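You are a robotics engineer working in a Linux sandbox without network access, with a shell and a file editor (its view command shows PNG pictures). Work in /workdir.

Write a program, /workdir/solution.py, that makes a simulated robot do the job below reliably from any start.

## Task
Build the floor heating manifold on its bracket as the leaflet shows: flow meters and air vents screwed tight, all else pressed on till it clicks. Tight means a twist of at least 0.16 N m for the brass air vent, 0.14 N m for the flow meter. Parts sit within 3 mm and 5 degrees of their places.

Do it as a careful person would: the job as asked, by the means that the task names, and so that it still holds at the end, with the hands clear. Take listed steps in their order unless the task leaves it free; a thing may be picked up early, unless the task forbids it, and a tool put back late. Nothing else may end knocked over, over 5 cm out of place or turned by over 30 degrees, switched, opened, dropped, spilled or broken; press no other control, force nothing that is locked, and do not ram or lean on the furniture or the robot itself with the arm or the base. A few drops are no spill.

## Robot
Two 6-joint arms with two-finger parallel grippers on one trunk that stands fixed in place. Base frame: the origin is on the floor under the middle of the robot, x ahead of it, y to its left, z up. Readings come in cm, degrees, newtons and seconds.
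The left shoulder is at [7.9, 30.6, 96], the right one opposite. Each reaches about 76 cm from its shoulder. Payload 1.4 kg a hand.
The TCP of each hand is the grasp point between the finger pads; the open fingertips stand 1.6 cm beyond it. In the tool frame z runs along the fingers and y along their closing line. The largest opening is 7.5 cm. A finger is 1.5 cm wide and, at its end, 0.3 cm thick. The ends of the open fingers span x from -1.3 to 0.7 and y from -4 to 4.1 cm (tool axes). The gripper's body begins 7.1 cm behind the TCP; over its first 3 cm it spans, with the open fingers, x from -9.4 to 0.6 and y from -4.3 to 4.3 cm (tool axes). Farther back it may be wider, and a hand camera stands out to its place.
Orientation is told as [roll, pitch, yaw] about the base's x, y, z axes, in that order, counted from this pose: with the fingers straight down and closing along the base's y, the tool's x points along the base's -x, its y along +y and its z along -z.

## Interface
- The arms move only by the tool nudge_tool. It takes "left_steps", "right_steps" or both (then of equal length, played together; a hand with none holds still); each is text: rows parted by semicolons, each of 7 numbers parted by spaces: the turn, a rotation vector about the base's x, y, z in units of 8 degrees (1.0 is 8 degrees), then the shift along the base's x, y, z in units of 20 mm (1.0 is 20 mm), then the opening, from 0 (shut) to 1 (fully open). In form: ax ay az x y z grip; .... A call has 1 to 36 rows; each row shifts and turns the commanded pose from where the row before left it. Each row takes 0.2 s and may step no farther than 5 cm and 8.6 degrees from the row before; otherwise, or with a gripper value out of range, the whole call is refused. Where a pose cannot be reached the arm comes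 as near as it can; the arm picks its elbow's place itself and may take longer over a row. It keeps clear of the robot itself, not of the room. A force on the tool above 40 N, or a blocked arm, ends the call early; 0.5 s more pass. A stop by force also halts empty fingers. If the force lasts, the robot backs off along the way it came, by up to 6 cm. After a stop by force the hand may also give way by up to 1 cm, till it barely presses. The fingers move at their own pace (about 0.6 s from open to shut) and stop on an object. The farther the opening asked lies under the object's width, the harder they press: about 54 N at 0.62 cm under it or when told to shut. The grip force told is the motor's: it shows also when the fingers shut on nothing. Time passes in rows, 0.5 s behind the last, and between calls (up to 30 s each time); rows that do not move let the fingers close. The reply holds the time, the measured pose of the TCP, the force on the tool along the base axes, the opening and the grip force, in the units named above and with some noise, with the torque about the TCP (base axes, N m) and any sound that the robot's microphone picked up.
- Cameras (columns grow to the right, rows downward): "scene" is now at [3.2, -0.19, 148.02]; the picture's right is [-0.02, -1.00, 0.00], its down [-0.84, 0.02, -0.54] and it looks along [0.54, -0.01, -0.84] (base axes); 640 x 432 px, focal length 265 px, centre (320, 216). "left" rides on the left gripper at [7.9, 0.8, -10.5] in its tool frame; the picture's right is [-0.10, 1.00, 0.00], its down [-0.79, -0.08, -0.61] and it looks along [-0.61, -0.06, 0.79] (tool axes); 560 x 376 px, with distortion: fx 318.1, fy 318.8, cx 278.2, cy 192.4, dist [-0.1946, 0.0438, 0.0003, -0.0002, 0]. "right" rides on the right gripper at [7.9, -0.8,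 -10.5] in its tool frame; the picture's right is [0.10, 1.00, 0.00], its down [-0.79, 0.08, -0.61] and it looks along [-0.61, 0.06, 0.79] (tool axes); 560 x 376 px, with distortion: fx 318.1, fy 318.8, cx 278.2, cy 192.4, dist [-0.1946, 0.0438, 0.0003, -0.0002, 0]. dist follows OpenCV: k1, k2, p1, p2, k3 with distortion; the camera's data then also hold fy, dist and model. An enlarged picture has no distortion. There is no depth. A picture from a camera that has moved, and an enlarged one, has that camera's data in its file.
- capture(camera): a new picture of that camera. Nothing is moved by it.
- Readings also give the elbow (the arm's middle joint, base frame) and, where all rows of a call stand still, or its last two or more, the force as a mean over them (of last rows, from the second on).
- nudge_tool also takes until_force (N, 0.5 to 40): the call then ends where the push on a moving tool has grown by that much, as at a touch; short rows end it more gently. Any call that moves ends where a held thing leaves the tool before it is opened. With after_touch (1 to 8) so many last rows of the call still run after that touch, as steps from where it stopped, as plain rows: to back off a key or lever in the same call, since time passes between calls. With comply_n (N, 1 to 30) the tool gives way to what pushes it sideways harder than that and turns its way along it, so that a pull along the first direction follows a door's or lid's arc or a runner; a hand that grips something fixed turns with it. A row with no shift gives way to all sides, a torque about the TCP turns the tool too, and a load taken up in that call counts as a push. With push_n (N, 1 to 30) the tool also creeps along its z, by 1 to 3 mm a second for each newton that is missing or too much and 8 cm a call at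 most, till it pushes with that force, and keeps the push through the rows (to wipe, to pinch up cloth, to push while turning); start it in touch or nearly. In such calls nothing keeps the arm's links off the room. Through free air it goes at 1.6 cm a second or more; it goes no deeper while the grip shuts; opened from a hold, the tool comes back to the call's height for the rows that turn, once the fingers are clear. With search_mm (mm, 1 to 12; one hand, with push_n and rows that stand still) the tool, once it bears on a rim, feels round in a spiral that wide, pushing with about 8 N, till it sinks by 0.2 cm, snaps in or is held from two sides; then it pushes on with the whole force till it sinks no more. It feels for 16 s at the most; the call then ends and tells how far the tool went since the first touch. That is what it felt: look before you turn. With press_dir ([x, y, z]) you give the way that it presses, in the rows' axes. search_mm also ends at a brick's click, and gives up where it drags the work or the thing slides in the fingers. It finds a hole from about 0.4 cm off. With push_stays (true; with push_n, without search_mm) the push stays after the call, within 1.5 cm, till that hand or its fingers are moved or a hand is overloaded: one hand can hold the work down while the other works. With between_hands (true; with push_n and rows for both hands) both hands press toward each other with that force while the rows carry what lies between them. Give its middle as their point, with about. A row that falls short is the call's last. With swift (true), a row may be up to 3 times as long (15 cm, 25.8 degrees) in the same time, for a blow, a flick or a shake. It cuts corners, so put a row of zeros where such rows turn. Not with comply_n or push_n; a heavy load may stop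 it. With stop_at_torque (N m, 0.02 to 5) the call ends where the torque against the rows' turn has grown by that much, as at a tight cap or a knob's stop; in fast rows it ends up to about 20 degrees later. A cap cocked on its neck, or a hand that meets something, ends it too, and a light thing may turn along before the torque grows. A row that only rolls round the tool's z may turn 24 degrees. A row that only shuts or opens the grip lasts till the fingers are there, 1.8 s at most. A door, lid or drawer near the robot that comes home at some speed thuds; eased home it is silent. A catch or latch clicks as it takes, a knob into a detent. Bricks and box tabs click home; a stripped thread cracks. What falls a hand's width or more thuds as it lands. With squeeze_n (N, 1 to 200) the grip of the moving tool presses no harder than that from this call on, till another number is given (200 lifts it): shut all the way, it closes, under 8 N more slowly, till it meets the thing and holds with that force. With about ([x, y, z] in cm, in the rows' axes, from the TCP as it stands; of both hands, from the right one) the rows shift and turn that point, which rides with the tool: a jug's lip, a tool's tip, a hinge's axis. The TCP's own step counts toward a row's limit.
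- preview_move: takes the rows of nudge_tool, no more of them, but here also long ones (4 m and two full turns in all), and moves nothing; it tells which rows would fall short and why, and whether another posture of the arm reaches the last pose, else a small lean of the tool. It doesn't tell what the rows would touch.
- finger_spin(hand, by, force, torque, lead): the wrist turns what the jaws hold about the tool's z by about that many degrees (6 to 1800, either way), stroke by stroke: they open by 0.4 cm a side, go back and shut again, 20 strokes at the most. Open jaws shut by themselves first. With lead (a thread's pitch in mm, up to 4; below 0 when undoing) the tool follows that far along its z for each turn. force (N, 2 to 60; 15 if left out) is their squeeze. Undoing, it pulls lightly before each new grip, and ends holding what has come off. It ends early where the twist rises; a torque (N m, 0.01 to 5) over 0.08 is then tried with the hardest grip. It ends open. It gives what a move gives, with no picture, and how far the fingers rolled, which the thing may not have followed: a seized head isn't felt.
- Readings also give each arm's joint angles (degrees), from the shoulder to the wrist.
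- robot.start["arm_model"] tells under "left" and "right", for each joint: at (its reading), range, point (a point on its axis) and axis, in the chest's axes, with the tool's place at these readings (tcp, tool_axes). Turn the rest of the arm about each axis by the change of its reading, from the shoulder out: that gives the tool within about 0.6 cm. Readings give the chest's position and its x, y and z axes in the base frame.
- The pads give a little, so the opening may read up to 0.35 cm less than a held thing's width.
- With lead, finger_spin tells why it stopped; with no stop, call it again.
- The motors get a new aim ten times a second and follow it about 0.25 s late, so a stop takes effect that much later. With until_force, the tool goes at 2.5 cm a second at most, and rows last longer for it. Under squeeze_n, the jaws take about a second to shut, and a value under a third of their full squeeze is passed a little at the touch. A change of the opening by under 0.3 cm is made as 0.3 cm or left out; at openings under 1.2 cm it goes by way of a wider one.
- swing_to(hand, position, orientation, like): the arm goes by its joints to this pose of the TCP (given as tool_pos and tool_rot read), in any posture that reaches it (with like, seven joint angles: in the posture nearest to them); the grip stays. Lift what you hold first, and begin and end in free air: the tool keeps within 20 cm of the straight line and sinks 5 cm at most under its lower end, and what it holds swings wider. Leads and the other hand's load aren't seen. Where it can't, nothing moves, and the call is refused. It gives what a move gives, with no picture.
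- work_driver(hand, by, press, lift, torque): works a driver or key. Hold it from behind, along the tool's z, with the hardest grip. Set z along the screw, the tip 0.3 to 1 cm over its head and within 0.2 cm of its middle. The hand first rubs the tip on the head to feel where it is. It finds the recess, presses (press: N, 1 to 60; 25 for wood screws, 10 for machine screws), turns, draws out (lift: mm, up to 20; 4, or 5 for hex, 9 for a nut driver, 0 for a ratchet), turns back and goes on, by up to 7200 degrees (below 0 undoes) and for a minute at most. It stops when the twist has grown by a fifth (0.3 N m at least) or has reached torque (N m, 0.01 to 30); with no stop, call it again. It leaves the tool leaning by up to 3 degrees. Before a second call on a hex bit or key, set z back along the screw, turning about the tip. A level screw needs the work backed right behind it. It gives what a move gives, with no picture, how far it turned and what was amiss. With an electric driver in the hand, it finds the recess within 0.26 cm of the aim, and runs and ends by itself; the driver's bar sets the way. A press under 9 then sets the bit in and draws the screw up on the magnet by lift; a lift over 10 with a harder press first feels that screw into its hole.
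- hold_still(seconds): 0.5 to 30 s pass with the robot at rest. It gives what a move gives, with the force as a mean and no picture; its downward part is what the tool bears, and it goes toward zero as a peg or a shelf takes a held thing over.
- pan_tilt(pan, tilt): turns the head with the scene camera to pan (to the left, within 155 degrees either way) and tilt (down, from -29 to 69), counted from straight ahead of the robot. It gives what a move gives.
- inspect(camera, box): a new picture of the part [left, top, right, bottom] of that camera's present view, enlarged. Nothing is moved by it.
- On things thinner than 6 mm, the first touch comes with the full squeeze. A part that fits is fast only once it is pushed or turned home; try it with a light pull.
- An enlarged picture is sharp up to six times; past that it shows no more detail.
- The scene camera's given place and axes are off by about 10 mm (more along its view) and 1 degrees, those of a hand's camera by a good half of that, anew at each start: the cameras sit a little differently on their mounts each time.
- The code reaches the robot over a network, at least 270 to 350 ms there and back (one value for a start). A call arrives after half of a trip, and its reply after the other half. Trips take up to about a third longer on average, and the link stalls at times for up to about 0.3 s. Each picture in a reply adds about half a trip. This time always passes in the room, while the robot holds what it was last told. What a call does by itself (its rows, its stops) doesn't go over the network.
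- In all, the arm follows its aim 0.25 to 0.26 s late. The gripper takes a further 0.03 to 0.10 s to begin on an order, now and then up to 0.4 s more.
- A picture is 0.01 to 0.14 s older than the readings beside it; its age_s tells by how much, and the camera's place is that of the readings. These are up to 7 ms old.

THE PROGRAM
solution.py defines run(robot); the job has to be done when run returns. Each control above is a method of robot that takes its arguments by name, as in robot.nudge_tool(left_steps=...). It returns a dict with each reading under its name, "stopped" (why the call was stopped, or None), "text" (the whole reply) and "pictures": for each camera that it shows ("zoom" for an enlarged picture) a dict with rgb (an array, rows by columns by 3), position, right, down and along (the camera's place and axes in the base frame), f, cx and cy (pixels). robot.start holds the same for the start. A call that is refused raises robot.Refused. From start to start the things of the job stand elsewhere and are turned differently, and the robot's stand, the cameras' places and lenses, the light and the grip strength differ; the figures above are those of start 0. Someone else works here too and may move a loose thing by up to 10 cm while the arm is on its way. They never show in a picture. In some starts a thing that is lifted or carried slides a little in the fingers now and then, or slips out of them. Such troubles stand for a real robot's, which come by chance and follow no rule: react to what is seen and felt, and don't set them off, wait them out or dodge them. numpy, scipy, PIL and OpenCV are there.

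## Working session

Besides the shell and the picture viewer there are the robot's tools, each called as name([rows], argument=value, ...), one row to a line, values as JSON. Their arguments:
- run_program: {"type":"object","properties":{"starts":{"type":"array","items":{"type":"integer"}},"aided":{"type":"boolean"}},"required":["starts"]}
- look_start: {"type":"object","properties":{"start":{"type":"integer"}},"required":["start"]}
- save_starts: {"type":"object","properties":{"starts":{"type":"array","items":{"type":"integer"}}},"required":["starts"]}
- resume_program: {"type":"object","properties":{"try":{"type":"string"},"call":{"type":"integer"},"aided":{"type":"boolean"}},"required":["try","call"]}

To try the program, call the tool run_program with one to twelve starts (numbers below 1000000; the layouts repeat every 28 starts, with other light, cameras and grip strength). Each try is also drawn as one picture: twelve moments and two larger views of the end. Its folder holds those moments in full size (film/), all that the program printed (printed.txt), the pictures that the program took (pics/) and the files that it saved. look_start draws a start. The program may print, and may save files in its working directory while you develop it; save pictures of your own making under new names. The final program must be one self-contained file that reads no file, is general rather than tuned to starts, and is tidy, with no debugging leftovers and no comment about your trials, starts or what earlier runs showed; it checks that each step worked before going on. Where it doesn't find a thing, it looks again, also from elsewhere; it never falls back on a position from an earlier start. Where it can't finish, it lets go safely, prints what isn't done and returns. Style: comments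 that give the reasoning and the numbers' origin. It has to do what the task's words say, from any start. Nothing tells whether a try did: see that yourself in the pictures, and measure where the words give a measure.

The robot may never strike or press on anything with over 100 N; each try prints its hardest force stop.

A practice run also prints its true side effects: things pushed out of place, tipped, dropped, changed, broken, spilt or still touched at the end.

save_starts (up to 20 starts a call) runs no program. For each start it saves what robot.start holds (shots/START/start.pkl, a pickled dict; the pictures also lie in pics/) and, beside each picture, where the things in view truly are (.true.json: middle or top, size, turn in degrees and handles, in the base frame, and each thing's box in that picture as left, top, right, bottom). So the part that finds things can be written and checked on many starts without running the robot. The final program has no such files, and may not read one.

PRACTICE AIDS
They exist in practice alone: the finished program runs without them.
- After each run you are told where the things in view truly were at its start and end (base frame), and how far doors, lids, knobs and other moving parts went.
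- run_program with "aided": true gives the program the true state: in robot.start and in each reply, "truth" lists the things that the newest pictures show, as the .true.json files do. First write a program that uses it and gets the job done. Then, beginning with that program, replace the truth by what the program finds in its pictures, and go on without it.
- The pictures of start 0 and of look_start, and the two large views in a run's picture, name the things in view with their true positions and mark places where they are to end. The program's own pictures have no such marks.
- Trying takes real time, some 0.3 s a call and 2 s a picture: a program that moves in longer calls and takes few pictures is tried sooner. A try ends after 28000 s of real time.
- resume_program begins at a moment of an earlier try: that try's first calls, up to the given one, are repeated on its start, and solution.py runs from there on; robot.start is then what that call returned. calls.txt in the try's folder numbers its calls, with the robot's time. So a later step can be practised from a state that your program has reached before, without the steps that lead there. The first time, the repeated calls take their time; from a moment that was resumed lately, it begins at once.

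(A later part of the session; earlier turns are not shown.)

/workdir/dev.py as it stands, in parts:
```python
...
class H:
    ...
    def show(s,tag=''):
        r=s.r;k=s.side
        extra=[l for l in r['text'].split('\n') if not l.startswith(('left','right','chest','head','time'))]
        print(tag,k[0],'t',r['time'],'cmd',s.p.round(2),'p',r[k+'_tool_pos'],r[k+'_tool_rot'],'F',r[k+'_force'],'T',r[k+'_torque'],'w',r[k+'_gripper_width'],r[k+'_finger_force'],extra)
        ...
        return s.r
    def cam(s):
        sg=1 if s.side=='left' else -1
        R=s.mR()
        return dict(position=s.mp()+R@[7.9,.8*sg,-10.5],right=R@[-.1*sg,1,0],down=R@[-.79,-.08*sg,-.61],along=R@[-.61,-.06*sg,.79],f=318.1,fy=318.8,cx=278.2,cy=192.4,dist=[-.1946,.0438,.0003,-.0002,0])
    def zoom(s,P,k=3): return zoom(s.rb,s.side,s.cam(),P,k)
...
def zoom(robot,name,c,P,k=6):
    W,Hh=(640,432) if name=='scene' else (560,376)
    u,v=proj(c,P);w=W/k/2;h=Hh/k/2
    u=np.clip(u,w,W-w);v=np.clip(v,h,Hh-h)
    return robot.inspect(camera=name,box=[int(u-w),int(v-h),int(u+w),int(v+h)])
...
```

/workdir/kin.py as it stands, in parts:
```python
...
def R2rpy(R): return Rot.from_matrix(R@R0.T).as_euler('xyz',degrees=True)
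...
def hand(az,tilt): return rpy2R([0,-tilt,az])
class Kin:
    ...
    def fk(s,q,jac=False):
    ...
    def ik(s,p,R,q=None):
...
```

View /workdir/tmp/a.png

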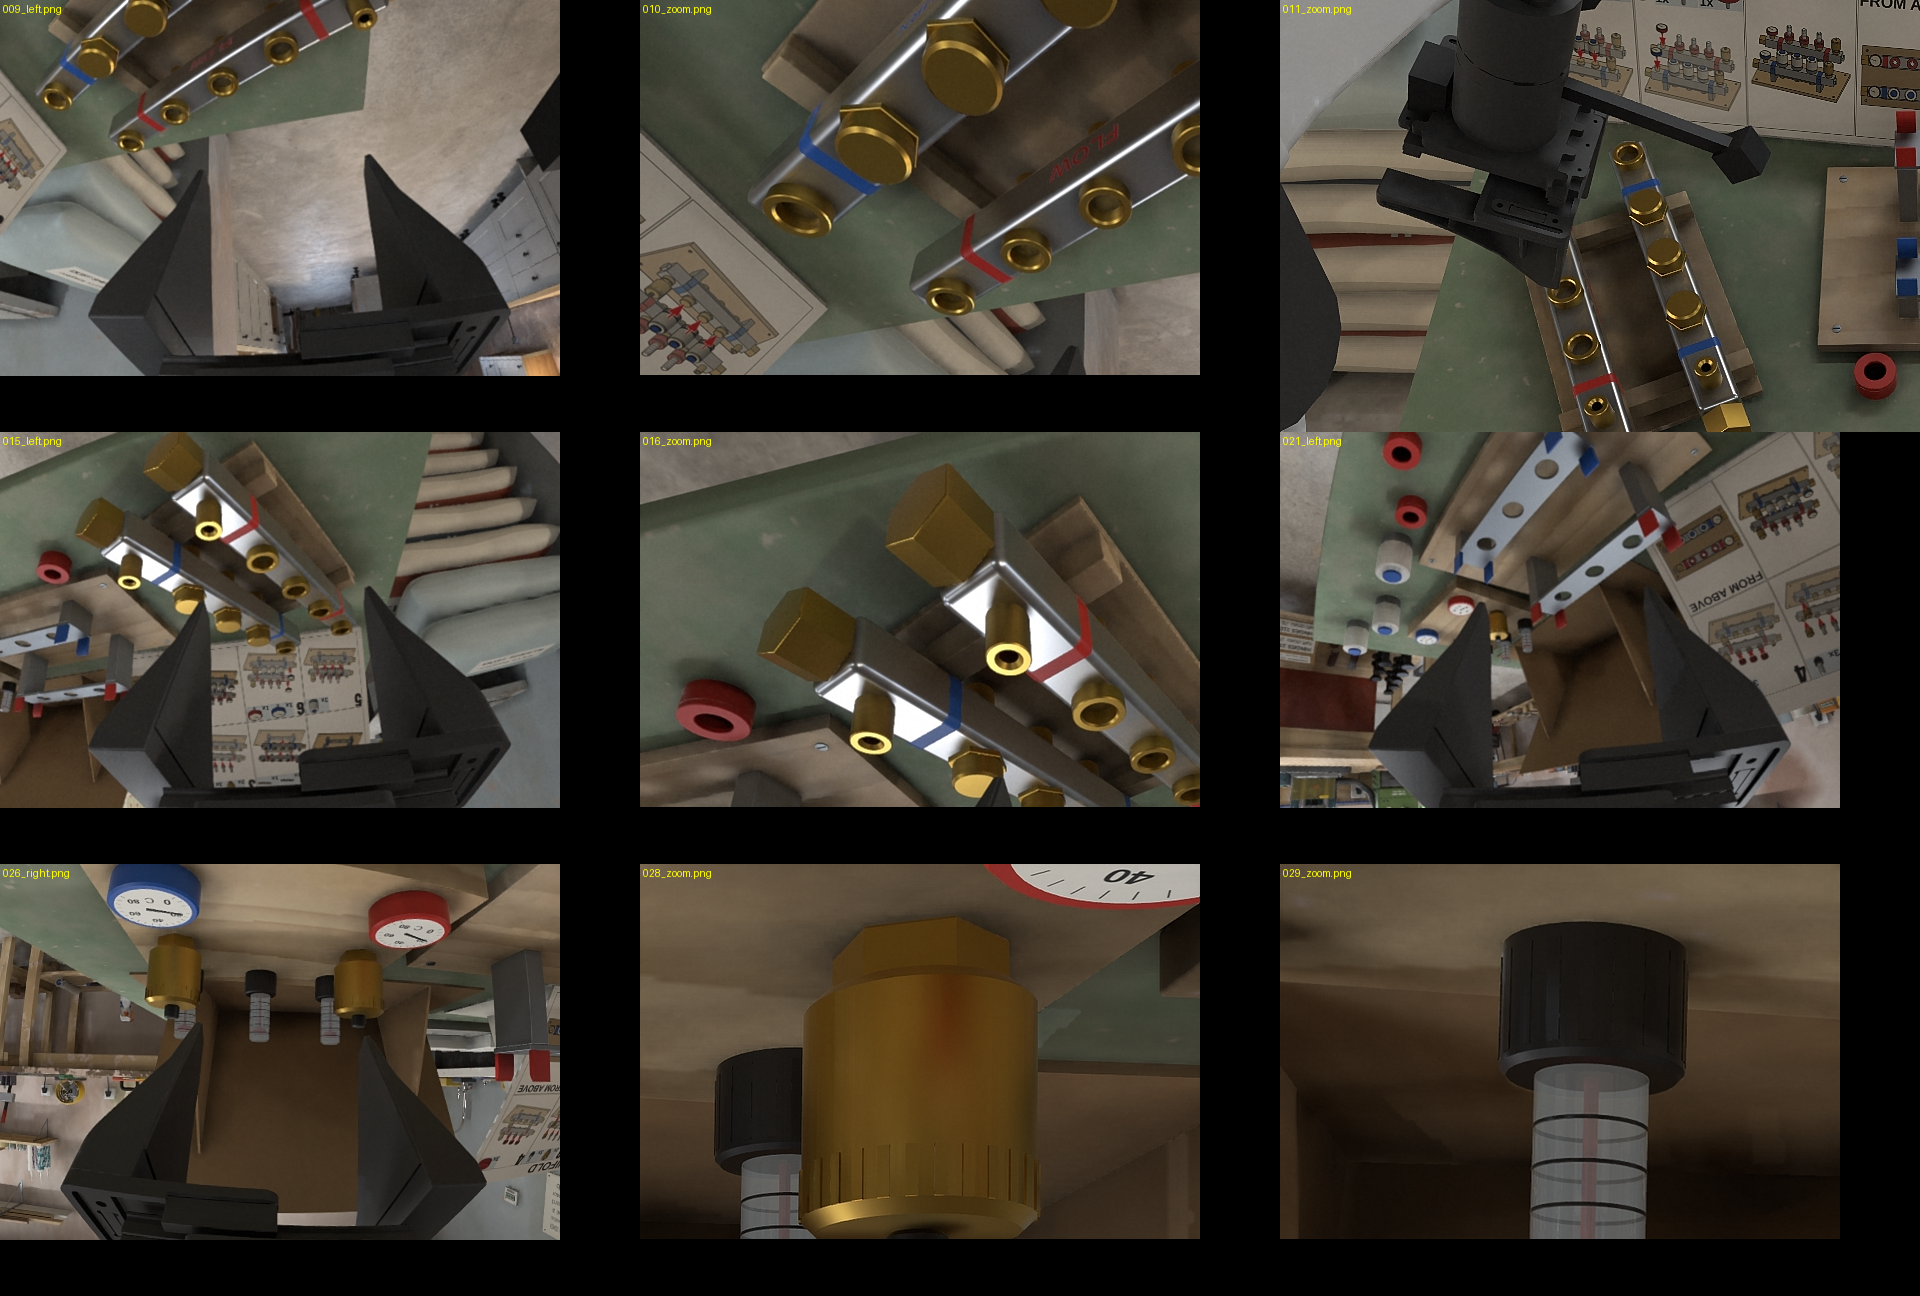

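View /workdir/tmp/b.png

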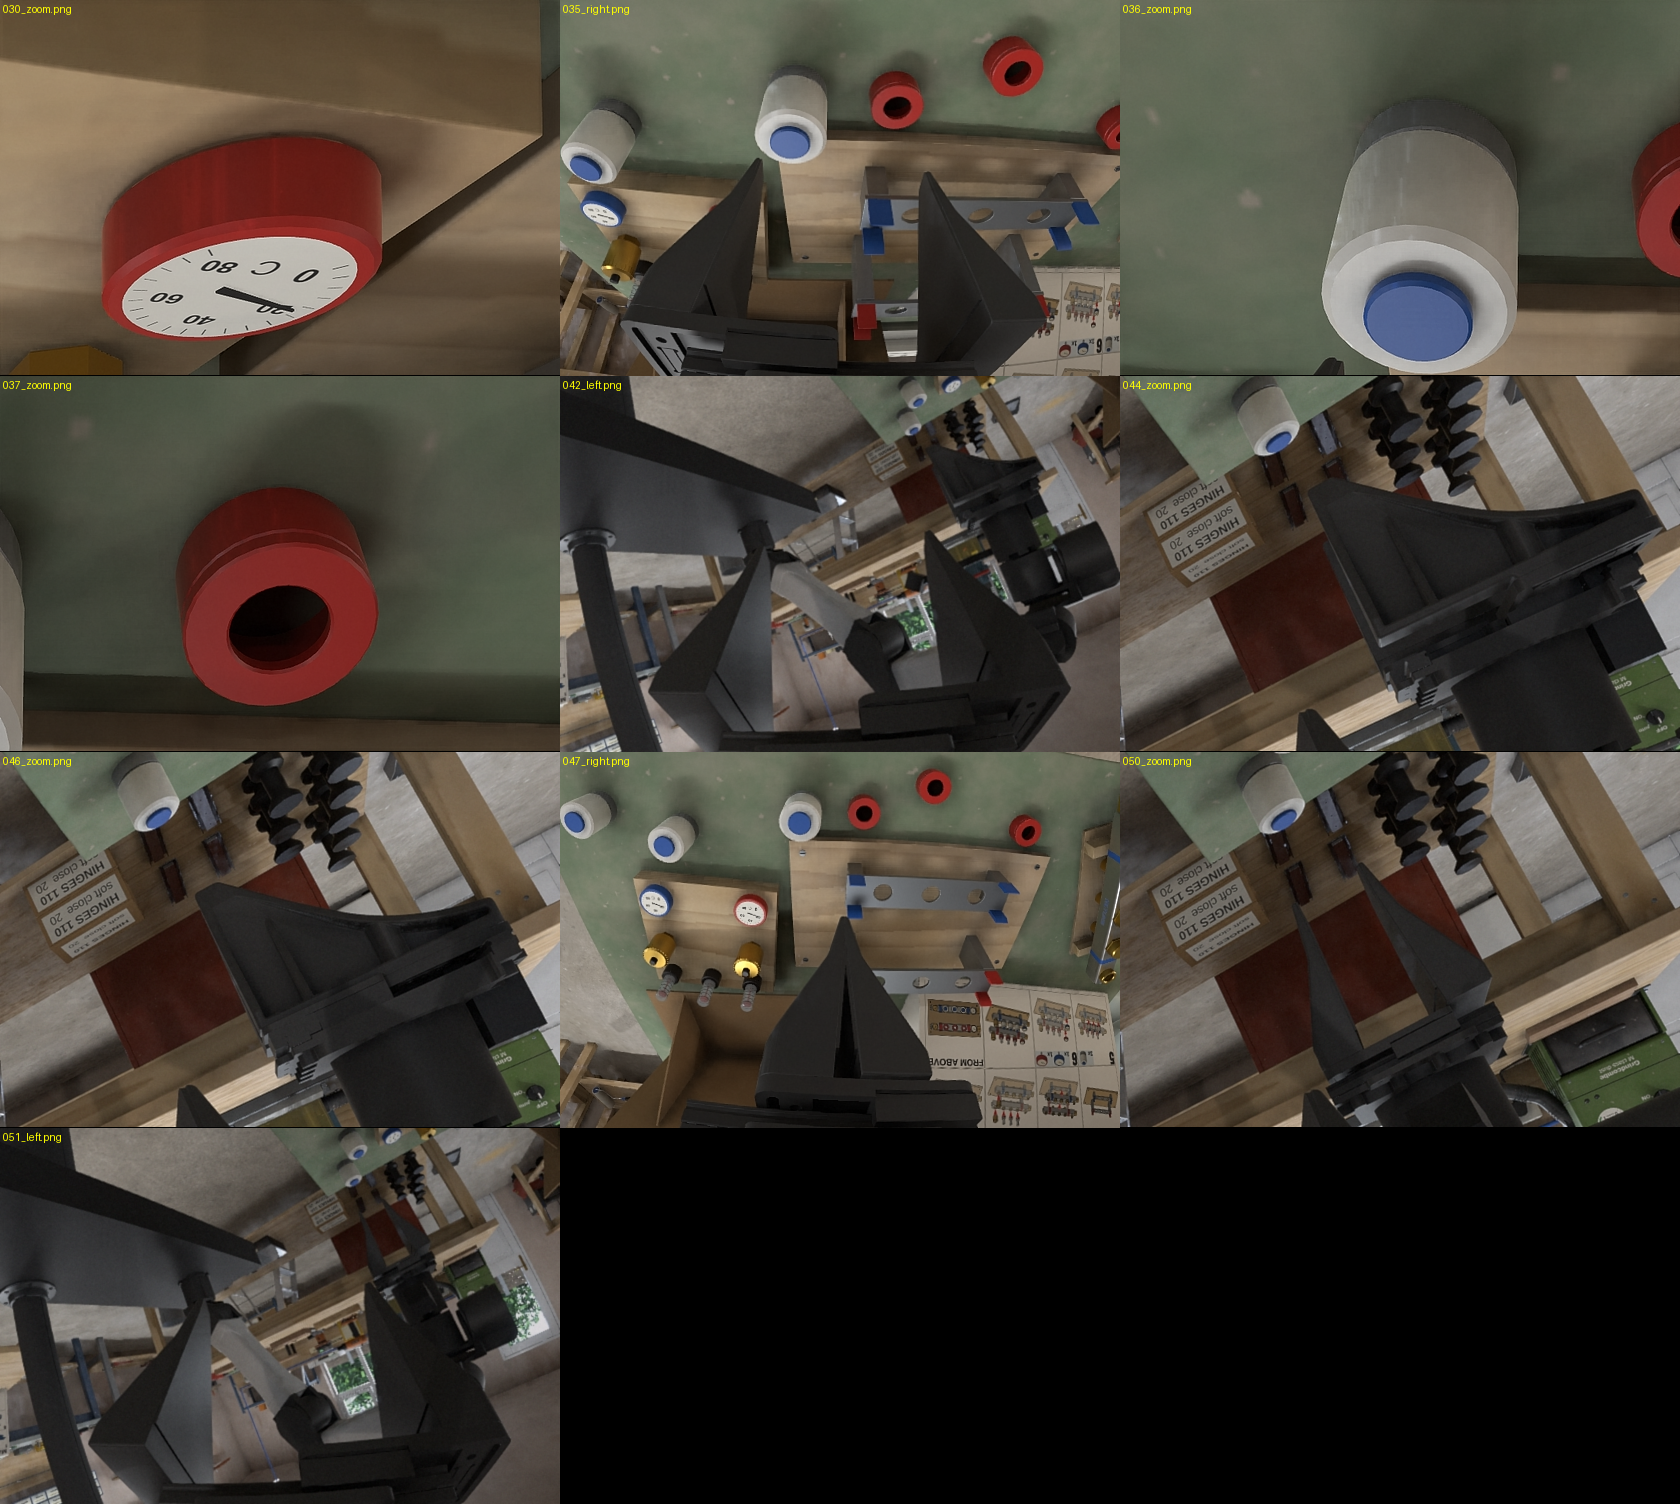

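```bash
cd /workdir
cat > util.py <<'EOF'
import json,cv2,numpy as np,glob,pickle
from PIL import Image
def load(path):
    c=json.load(open(path.replace('.png','.json')))
    for k in ('position','right','down','along'): c[k]=np.array(c[k],float)
    c['rgb']=np.array(Image.open(path).convert('RGB'))
    return c
def pic(run,n):
    return load(glob.glob(f'/workdir/runs/{run:03d}_*/pics/{n:03d}_*.png')[0])
def ray(c,u,v):
    if 'dist' in c:
        x,y=cv2.undistortPoints(np.array([[[u,v]]],float),np.array([[c['f'],0,c['cx']],[0,c['fy'],c['cy']],[0,0,1]]),np.array(c['dist'],float))[0,0]
    else: x,y=(u-c['cx'])/c['f'],(v-c['cy'])/c['f']
    return c['along']+x*c['right']+y*c['down']
def onz(c,u,v,z):
    d=ray(c,u,v);return c['position']+d*(z-c['position'][2])/d[2]
EOF
python3 - <<'EOF'
from util import *
np.set_printoptions(precision=2,suppress=True)
c=pic(3,6)
print({k:v for k,v in c.items() if k!='rgb'})
def P(u,v,z): return onz(c,u/1.3,v/1.3,z)
print('board',[P(*p,75.2) for p in [(63,193),(722,184),(46,527),(781,517)]])
print('board bottom',P(47,539,74))
print('screws',[P(*p,75.2) for p in [(92,214),(695,207),(80,494),(742,484)]])
print('post base',[P(*p,75.2) for p in [(199,294),(232,294),(565,289),(602,289),(198,473),(234,473),(586,467),(624,467)]])
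for z in (78,79,80): print('blue',z,[P(*p,z) for p in [(285,392),(413,390),(540,389),(195,436),(191,359),(636,429)]])
for z in (82,83,84): print('red',z,[P(*p,z) for p in [(282,155),(406,154),(530,152),(194,196),(190,125),(626,185)]])
c=pic(3,7)
def P(u,v,z): return onz(c,(u-832)/1.3,v/1.3,z)
r=np.array([P(*p,80.6) for p in [(1075,110),(1098,187),(1119,262),(1142,340)]]+[P(1165,423,81.9)]);print(r,np.linalg.norm(np.diff(r[:,:2],axis=0),axis=1))
r=np.array([P(1209,70,80.6)]+[P(*p,81.4) for p in [(1235,139),(1260,210),(1287,284)]]+[P(1319,369,81.9)]);print(r,np.linalg.norm(np.diff(r[:,:2],axis=0),axis=1))
c=pic(3,9)
print([onz(c,(u-832)/1.3,(v-561)/1.3,75.8) for u,v in [(939,799),(1222,869),(1378,802)]], onz(c,(1541-832)/1.3,(755-561)/1.3,79.4))
EOF
```

```text
{'position': array([  3.2 ,  -0.19, 148.02]), 'right': array([-0.02, -1.  ,  0.  ]), 'down': array([-0.84,  0.02, -0.54]), 'along': array([ 0.54, -0.01, -0.84]), 'f': 1527.0, 'cx': 233.6, 'cy': 380.2, 'age_s': 0.089}
board [array([67.8 ,  9.89, 75.2 ]), array([ 67.6 , -22.07,  75.2 ]), array([48.76,  9.83, 75.2 ]), array([ 48.49, -21.98,  75.2 ])]
board bottom [48.89  9.93 74.  ]
screws [array([66.43,  8.44, 75.2 ]), array([ 66.17, -20.57,  75.2 ]), array([50.42,  8.43, 75.2 ]), array([ 50.24, -20.54,  75.2 ])]
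post base [array([61.41,  3.28, 75.2 ]), array([61.38,  1.74, 75.2 ]), array([ 61.29, -13.83,  75.2 ]), array([ 61.25, -15.56,  75.2 ]), array([51.39,  3.28, 75.2 ]), array([51.36,  1.7 , 75.2 ]), array([ 51.29, -13.8 ,  75.2 ]), array([ 51.25, -15.47,  75.2 ])]
blue 78 [array([53.67, -0.61, 78.  ]), array([53.64, -6.17, 78.  ]), array([ 53.56, -11.69,  78.  ]), array([51.44,  3.29, 78.  ]), array([55.55,  3.48, 78.  ]), array([ 51.35, -15.62,  78.  ])]
blue 79 [array([52.94, -0.6 , 79.  ]), array([52.92, -6.08, 79.  ]), array([ 52.84, -11.53,  79.  ]), array([50.75,  3.24, 79.  ]), array([54.8 ,  3.43, 79.  ]), array([ 50.66, -15.4 ,  79.  ])]
blue 80 [array([52.22, -0.6 , 80.  ]), array([52.2, -6. , 80. ]), array([ 52.12, -11.36,  80.  ]), array([50.06,  3.19, 80.  ]), array([54.05,  3.38, 80.  ]), array([ 49.97, -15.18,  80.  ])]
red 82 [array([63.76, -0.7 , 82.  ]), array([63.69, -6.22, 82.  ]), array([ 63.67, -11.74,  82.  ]), array([61.45,  3.2 , 82.  ]), array([65.67,  3.4 , 82.  ]), array([ 61.63, -15.8 ,  82.  ])]
red 83 [array([62.84, -0.69, 83.  ]), array([62.77, -6.13, 83.  ]), array([ 62.76, -11.57,  83.  ]), array([60.57,  3.15, 83.  ]), array([64.72,  3.35, 83.  ]), array([ 60.74, -15.56,  83.  ])]
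red 84 [array([61.93, -0.69, 84.  ]), array([61.85, -6.04, 84.  ]), array([ 61.84, -11.39,  84.  ]), array([59.69,  3.1 , 84.  ]), array([63.77,  3.29, 84.  ]), array([ 59.86, -15.33,  84.  ])]
[[61.93 33.52 80.6 ]
 [56.13 31.11 80.6 ]
 [50.87 29.   80.6 ]
 [45.75 26.88 80.6 ]
 [39.95 24.37 81.9 ]] [6.28 5.67 5.54 6.32]
[[64.89 26.05 80.6 ]
 [58.81 23.49 81.4 ]
 [53.66 21.41 81.4 ]
 [48.63 19.33 81.4 ]
 [42.94 16.93 81.9 ]] [6.6  5.56 5.44 6.18]
[array([45.96,  5.16, 75.8 ]), array([42.19, -6.98, 75.8 ]), array([ 45.34, -14.  ,  75.8 ])] [ 45.36 -20.42  79.4 ]
```

```bash
cd /workdir; python3 - <<'EOF'
import re
s=open('dev.py').read()
s=s.replace("        if cmd:","        s.K=Kin(robot.start.get('arm_model',AM)[side])\n        if cmd:")
s=s.replace("    def cam(s):","""    def q(s): return np.array(s.r[s.side+'_joint angles'])[[0,1,3,4,5,6]]
    def jgo(s,p,R,g=None,still=0,tag=None,v=4,w=8):
        if g is not None:s.g=g
        q0,e0=s.K.ik(s.p,s.R,s.q());q1,e=s.K.ik(np.array(p,float),R,[0,30,70,40,90,0])
        if e>.01: print('UNREACHABLE',p,R2rpy(R),q1,e);return
        n=1
        while True:
            P=[(s.p,s.R)]+[s.K.fk(q0+(q1-q0)*i/n) for i in range(1,n+1)]
            D=[(b[0]-a[0],np.degrees(Rot.from_matrix(b[1]@a[1].T).as_rotvec())) for a,b in zip(P,P[1:])]
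            if max(np.linalg.norm(d[0]) for d in D)<v and max(np.linalg.norm(d[1]) for d in D)<w:break
            n+=1
        rows=[' '.join('%.5f'%x for x in np.r_[d[1]/8,d[0]/2,s.g]) for d in D]+['0 0 0 0 0 0 %.4f'%s.g]*still
        s.p,s.R=P[-1]
        while rows:
            s.r=s.rb.nudge_tool(**{s.side+'_steps':';'.join(rows[:36])});rows=rows[36:]
            if s.r['stopped']:break
        if tag is not None or s.r['stopped']: s.show(tag or '')
    def cam(s):""")
import pickle
am=pickle.load(open('shots/0/start.pkl','rb'))['arm_model']
s='AM='+repr(am)+'\n'+s
open('dev.py','w').write(s)
from kin import *
K=Kin(am['right'])
print(K.fk([17.7,29.5,78.8,21.4,84.9,-4.3])[0],[58.81,-11.96,98.29],R2rpy(K.fk([17.7,29.5,78.8,21.4,84.9,-4.3])[1]))
EOF
cat > exp.py <<'EOF'
def run(robot):
    L=H(robot,'left');R=H(robot,'right')
    sc=robot.start['pictures']['scene']
    R.jgo([25,-48,100],hand(0,0))
    for P in ([52.6,-6.4,78],[62.6,-6.4,82]): zoom(robot,'scene',sc,P,6)
    L.jgo([48,14,98],hand(-50,30));L.jgo([53,4,88],hand(-80,45),still=3,tag='side')
    L.pic();L.zoom([52.8,2,79.5],4);L.zoom([62.6,2,83.5],4)
    L.jgo([48,14,98],hand(-50,30))
    L.jgo([46,16,96],hand(60,30));L.jgo([50,22,88],hand(85,50),still=3,tag='barside')
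    L.pic();L.zoom([52.4,20.8,79],2.5);L.zoom([49.3,28.2,79],2.5)
    L.jgo([46,24,96],hand(40,30));L.jgo([40,25,95],hand(23,10));L.jgo([40,25,85],hand(23,20),still=3,tag='barend');L.pic();L.zoom([40,22,80],2)
    L.jgo([30,40,100],hand(0,0))
    R.jgo([48,-12,98],hand(10,25));R.jgo([50,-7,86],hand(5,35),still=3,tag='front');R.pic();R.zoom([52.6,-6.4,78],2);R.zoom([62.6,-6.4,82],2)
    R.jgo([48,-12,98],hand(10,25));R.jgo([40,-6,90],hand(0,0),still=3,tag='top');R.pic()
EOF
cat kin.py dev.py exp.py > solution.py
```

```text
[ 58.81195004 -11.9416605   98.28042867] [58.81, -11.96, 98.29] [ -0.10279865 -50.48782439  24.43936712]
```

run_program(starts=[0], aided=true)

```text
start 0: the program ran to its end; ended at 36 s after 27 calls; force stops 0; side effects: none; picture: runs/007_start0/film.png
truly, at the start (base frame, cm): red flow bar middle [49.3, 28.2, 78.3], turned 23.0 degrees; blue return bar middle [52.4, 20.8, 78.3], turned 23.0 degrees; flow meter middle [68.7, -28.8, 78.6], turned -97.0 degrees; flow meter middle [68.0, -34.7, 78.6], turned -97.0 degrees; flow meter middle [67.2, -40.7, 78.6], turned -97.0 degrees; red locking collar middle [45.2, 4.8, 74.9], turned -81.0 degrees; red locking collar middle [41.5, -7.4, 74.9], turned -108.0 degrees; red locking collar middle [44.7, -14.5, 74.9], turned -66.0 degrees; brass air vent middle [62.7, -28.1, 78.3], turned -97.0 degrees; brass air vent middle [61.3, -40.0, 78.3], turned -97.0 degrees; white valve head middle [44.8, -20.9, 76.7], turned -63.0 degrees; white valve head middle [46.9, -34.9, 76.7], turned -100.0 degrees; white valve head middle [43.7, -44.6, 76.7], turned -88.0 degrees; red thermometer middle [56.2, -27.3, 75.8], turned -97.0 degrees; blue thermometer middle [54.8,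 -39.2, 75.8], turned -97.0 degrees; bar rest middle [51.5, 24.8, 75.3], turned -67.0 degrees
truly, at the end (base frame, cm): red flow bar middle [49.3, 28.2, 78.3], turned 23.0 degrees; blue return bar middle [52.4, 20.8, 78.3], turned 23.0 degrees; flow meter middle [68.0, -34.7, 78.6], turned -97.0 degrees; flow meter middle [67.2, -40.7, 78.6], turned -97.0 degrees; red locking collar middle [45.2, 4.8, 74.9], turned -81.0 degrees; red locking collar middle [41.5, -7.4, 74.9], turned -108.0 degrees; red locking collar middle [44.7, -14.5, 74.9], turned -66.0 degrees; brass air vent middle [62.7, -28.1, 78.3], turned -97.0 degrees; brass air vent middle [61.3, -40.0, 78.3], turned -97.0 degrees; white valve head middle [44.8, -20.9, 76.7], turned -63.0 degrees; white valve head middle [46.9, -34.9, 76.7], turned -100.0 degrees; red thermometer middle [56.2, -27.3, 75.8], turned -97.0 degrees; blue thermometer middle [54.8, -39.2, 75.8], turned -97.0 degrees; bar rest middle [51.5, 24.8, 75.3], turned -67.0 degrees; drilled parts block middle [61.7, -34.0, 75.1], turned -97.0 degrees
side l t 7.8 cmd [53.  4. 88.] p [52.83, 4.21, 87.89] [-0.7, -44.2, -78.6] F [-3.1, 0.0, 0.8] T [0.03, 0.05, 0.04] w 7.51 0.1 []
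UNREACHABLE [50, 22, 88] [ 6.36110936e-15 -5.00000000e+01  8.50000000e+01] [ 22.49669117  56.50419155  50.62643235  88.         136.93637411
 116.11391675] 2.3518760551921623
barend l t 21.2 cmd [40. 25. 85.] p [39.75, 25.0, 84.78] [0.0, -19.2, 22.5] F [1.9, 0.7, -0.3] T [-0.02, 0.0, -0.06] w 7.51 0.1 []
front r t 30.0 cmd [50. -7. 86.] p [49.89, -6.98, 86.12] [0.1, -34.6, 5.5] F [-0.1, 0.1, 0.9] T [-0.01, 0.03, 0.03] w 7.51 0.1 []
top r t 35.2 cmd [40. -6. 90.] p [40.08, -5.98, 90.1] [-0.1, -0.7, 0.5] F [-0.9, -1.0, 0.6] T [0.0, -0.02, 0.07] w 7.51 0.1 []
```

```bash
cd /workdir; P=runs/007_start0/pics; F=($(ls $P/*.png | tail -n +6)); echo ${F[@]}; python3 - "${F[@]}" <<'EOF'
import sys
from PIL import Image,ImageDraw
F=sys.argv[1:]
M=Image.new('RGB',(560*3,376*4))
for k,f in enumerate(F[:12]):
    i=Image.open(f).convert('RGB').rotate(180);ImageDraw.Draw(i).text((3,3),f[-12:],fill=(255,255,0));M.paste(i,(k%3*560,k//3*376))
M.save('tmp/a.png')
EOF
```

```text
runs/007_start0/pics/007_left.png runs/007_start0/pics/008_zoom.png runs/007_start0/pics/009_zoom.png runs/007_start0/pics/013_left.png runs/007_start0/pics/014_zoom.png runs/007_start0/pics/015_zoom.png runs/007_start0/pics/021_left.png runs/007_start0/pics/022_zoom.png runs/007_start0/pics/027_right.png runs/007_start0/pics/028_zoom.png runs/007_start0/pics/029_zoom.png runs/007_start0/pics/033_right.png
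```

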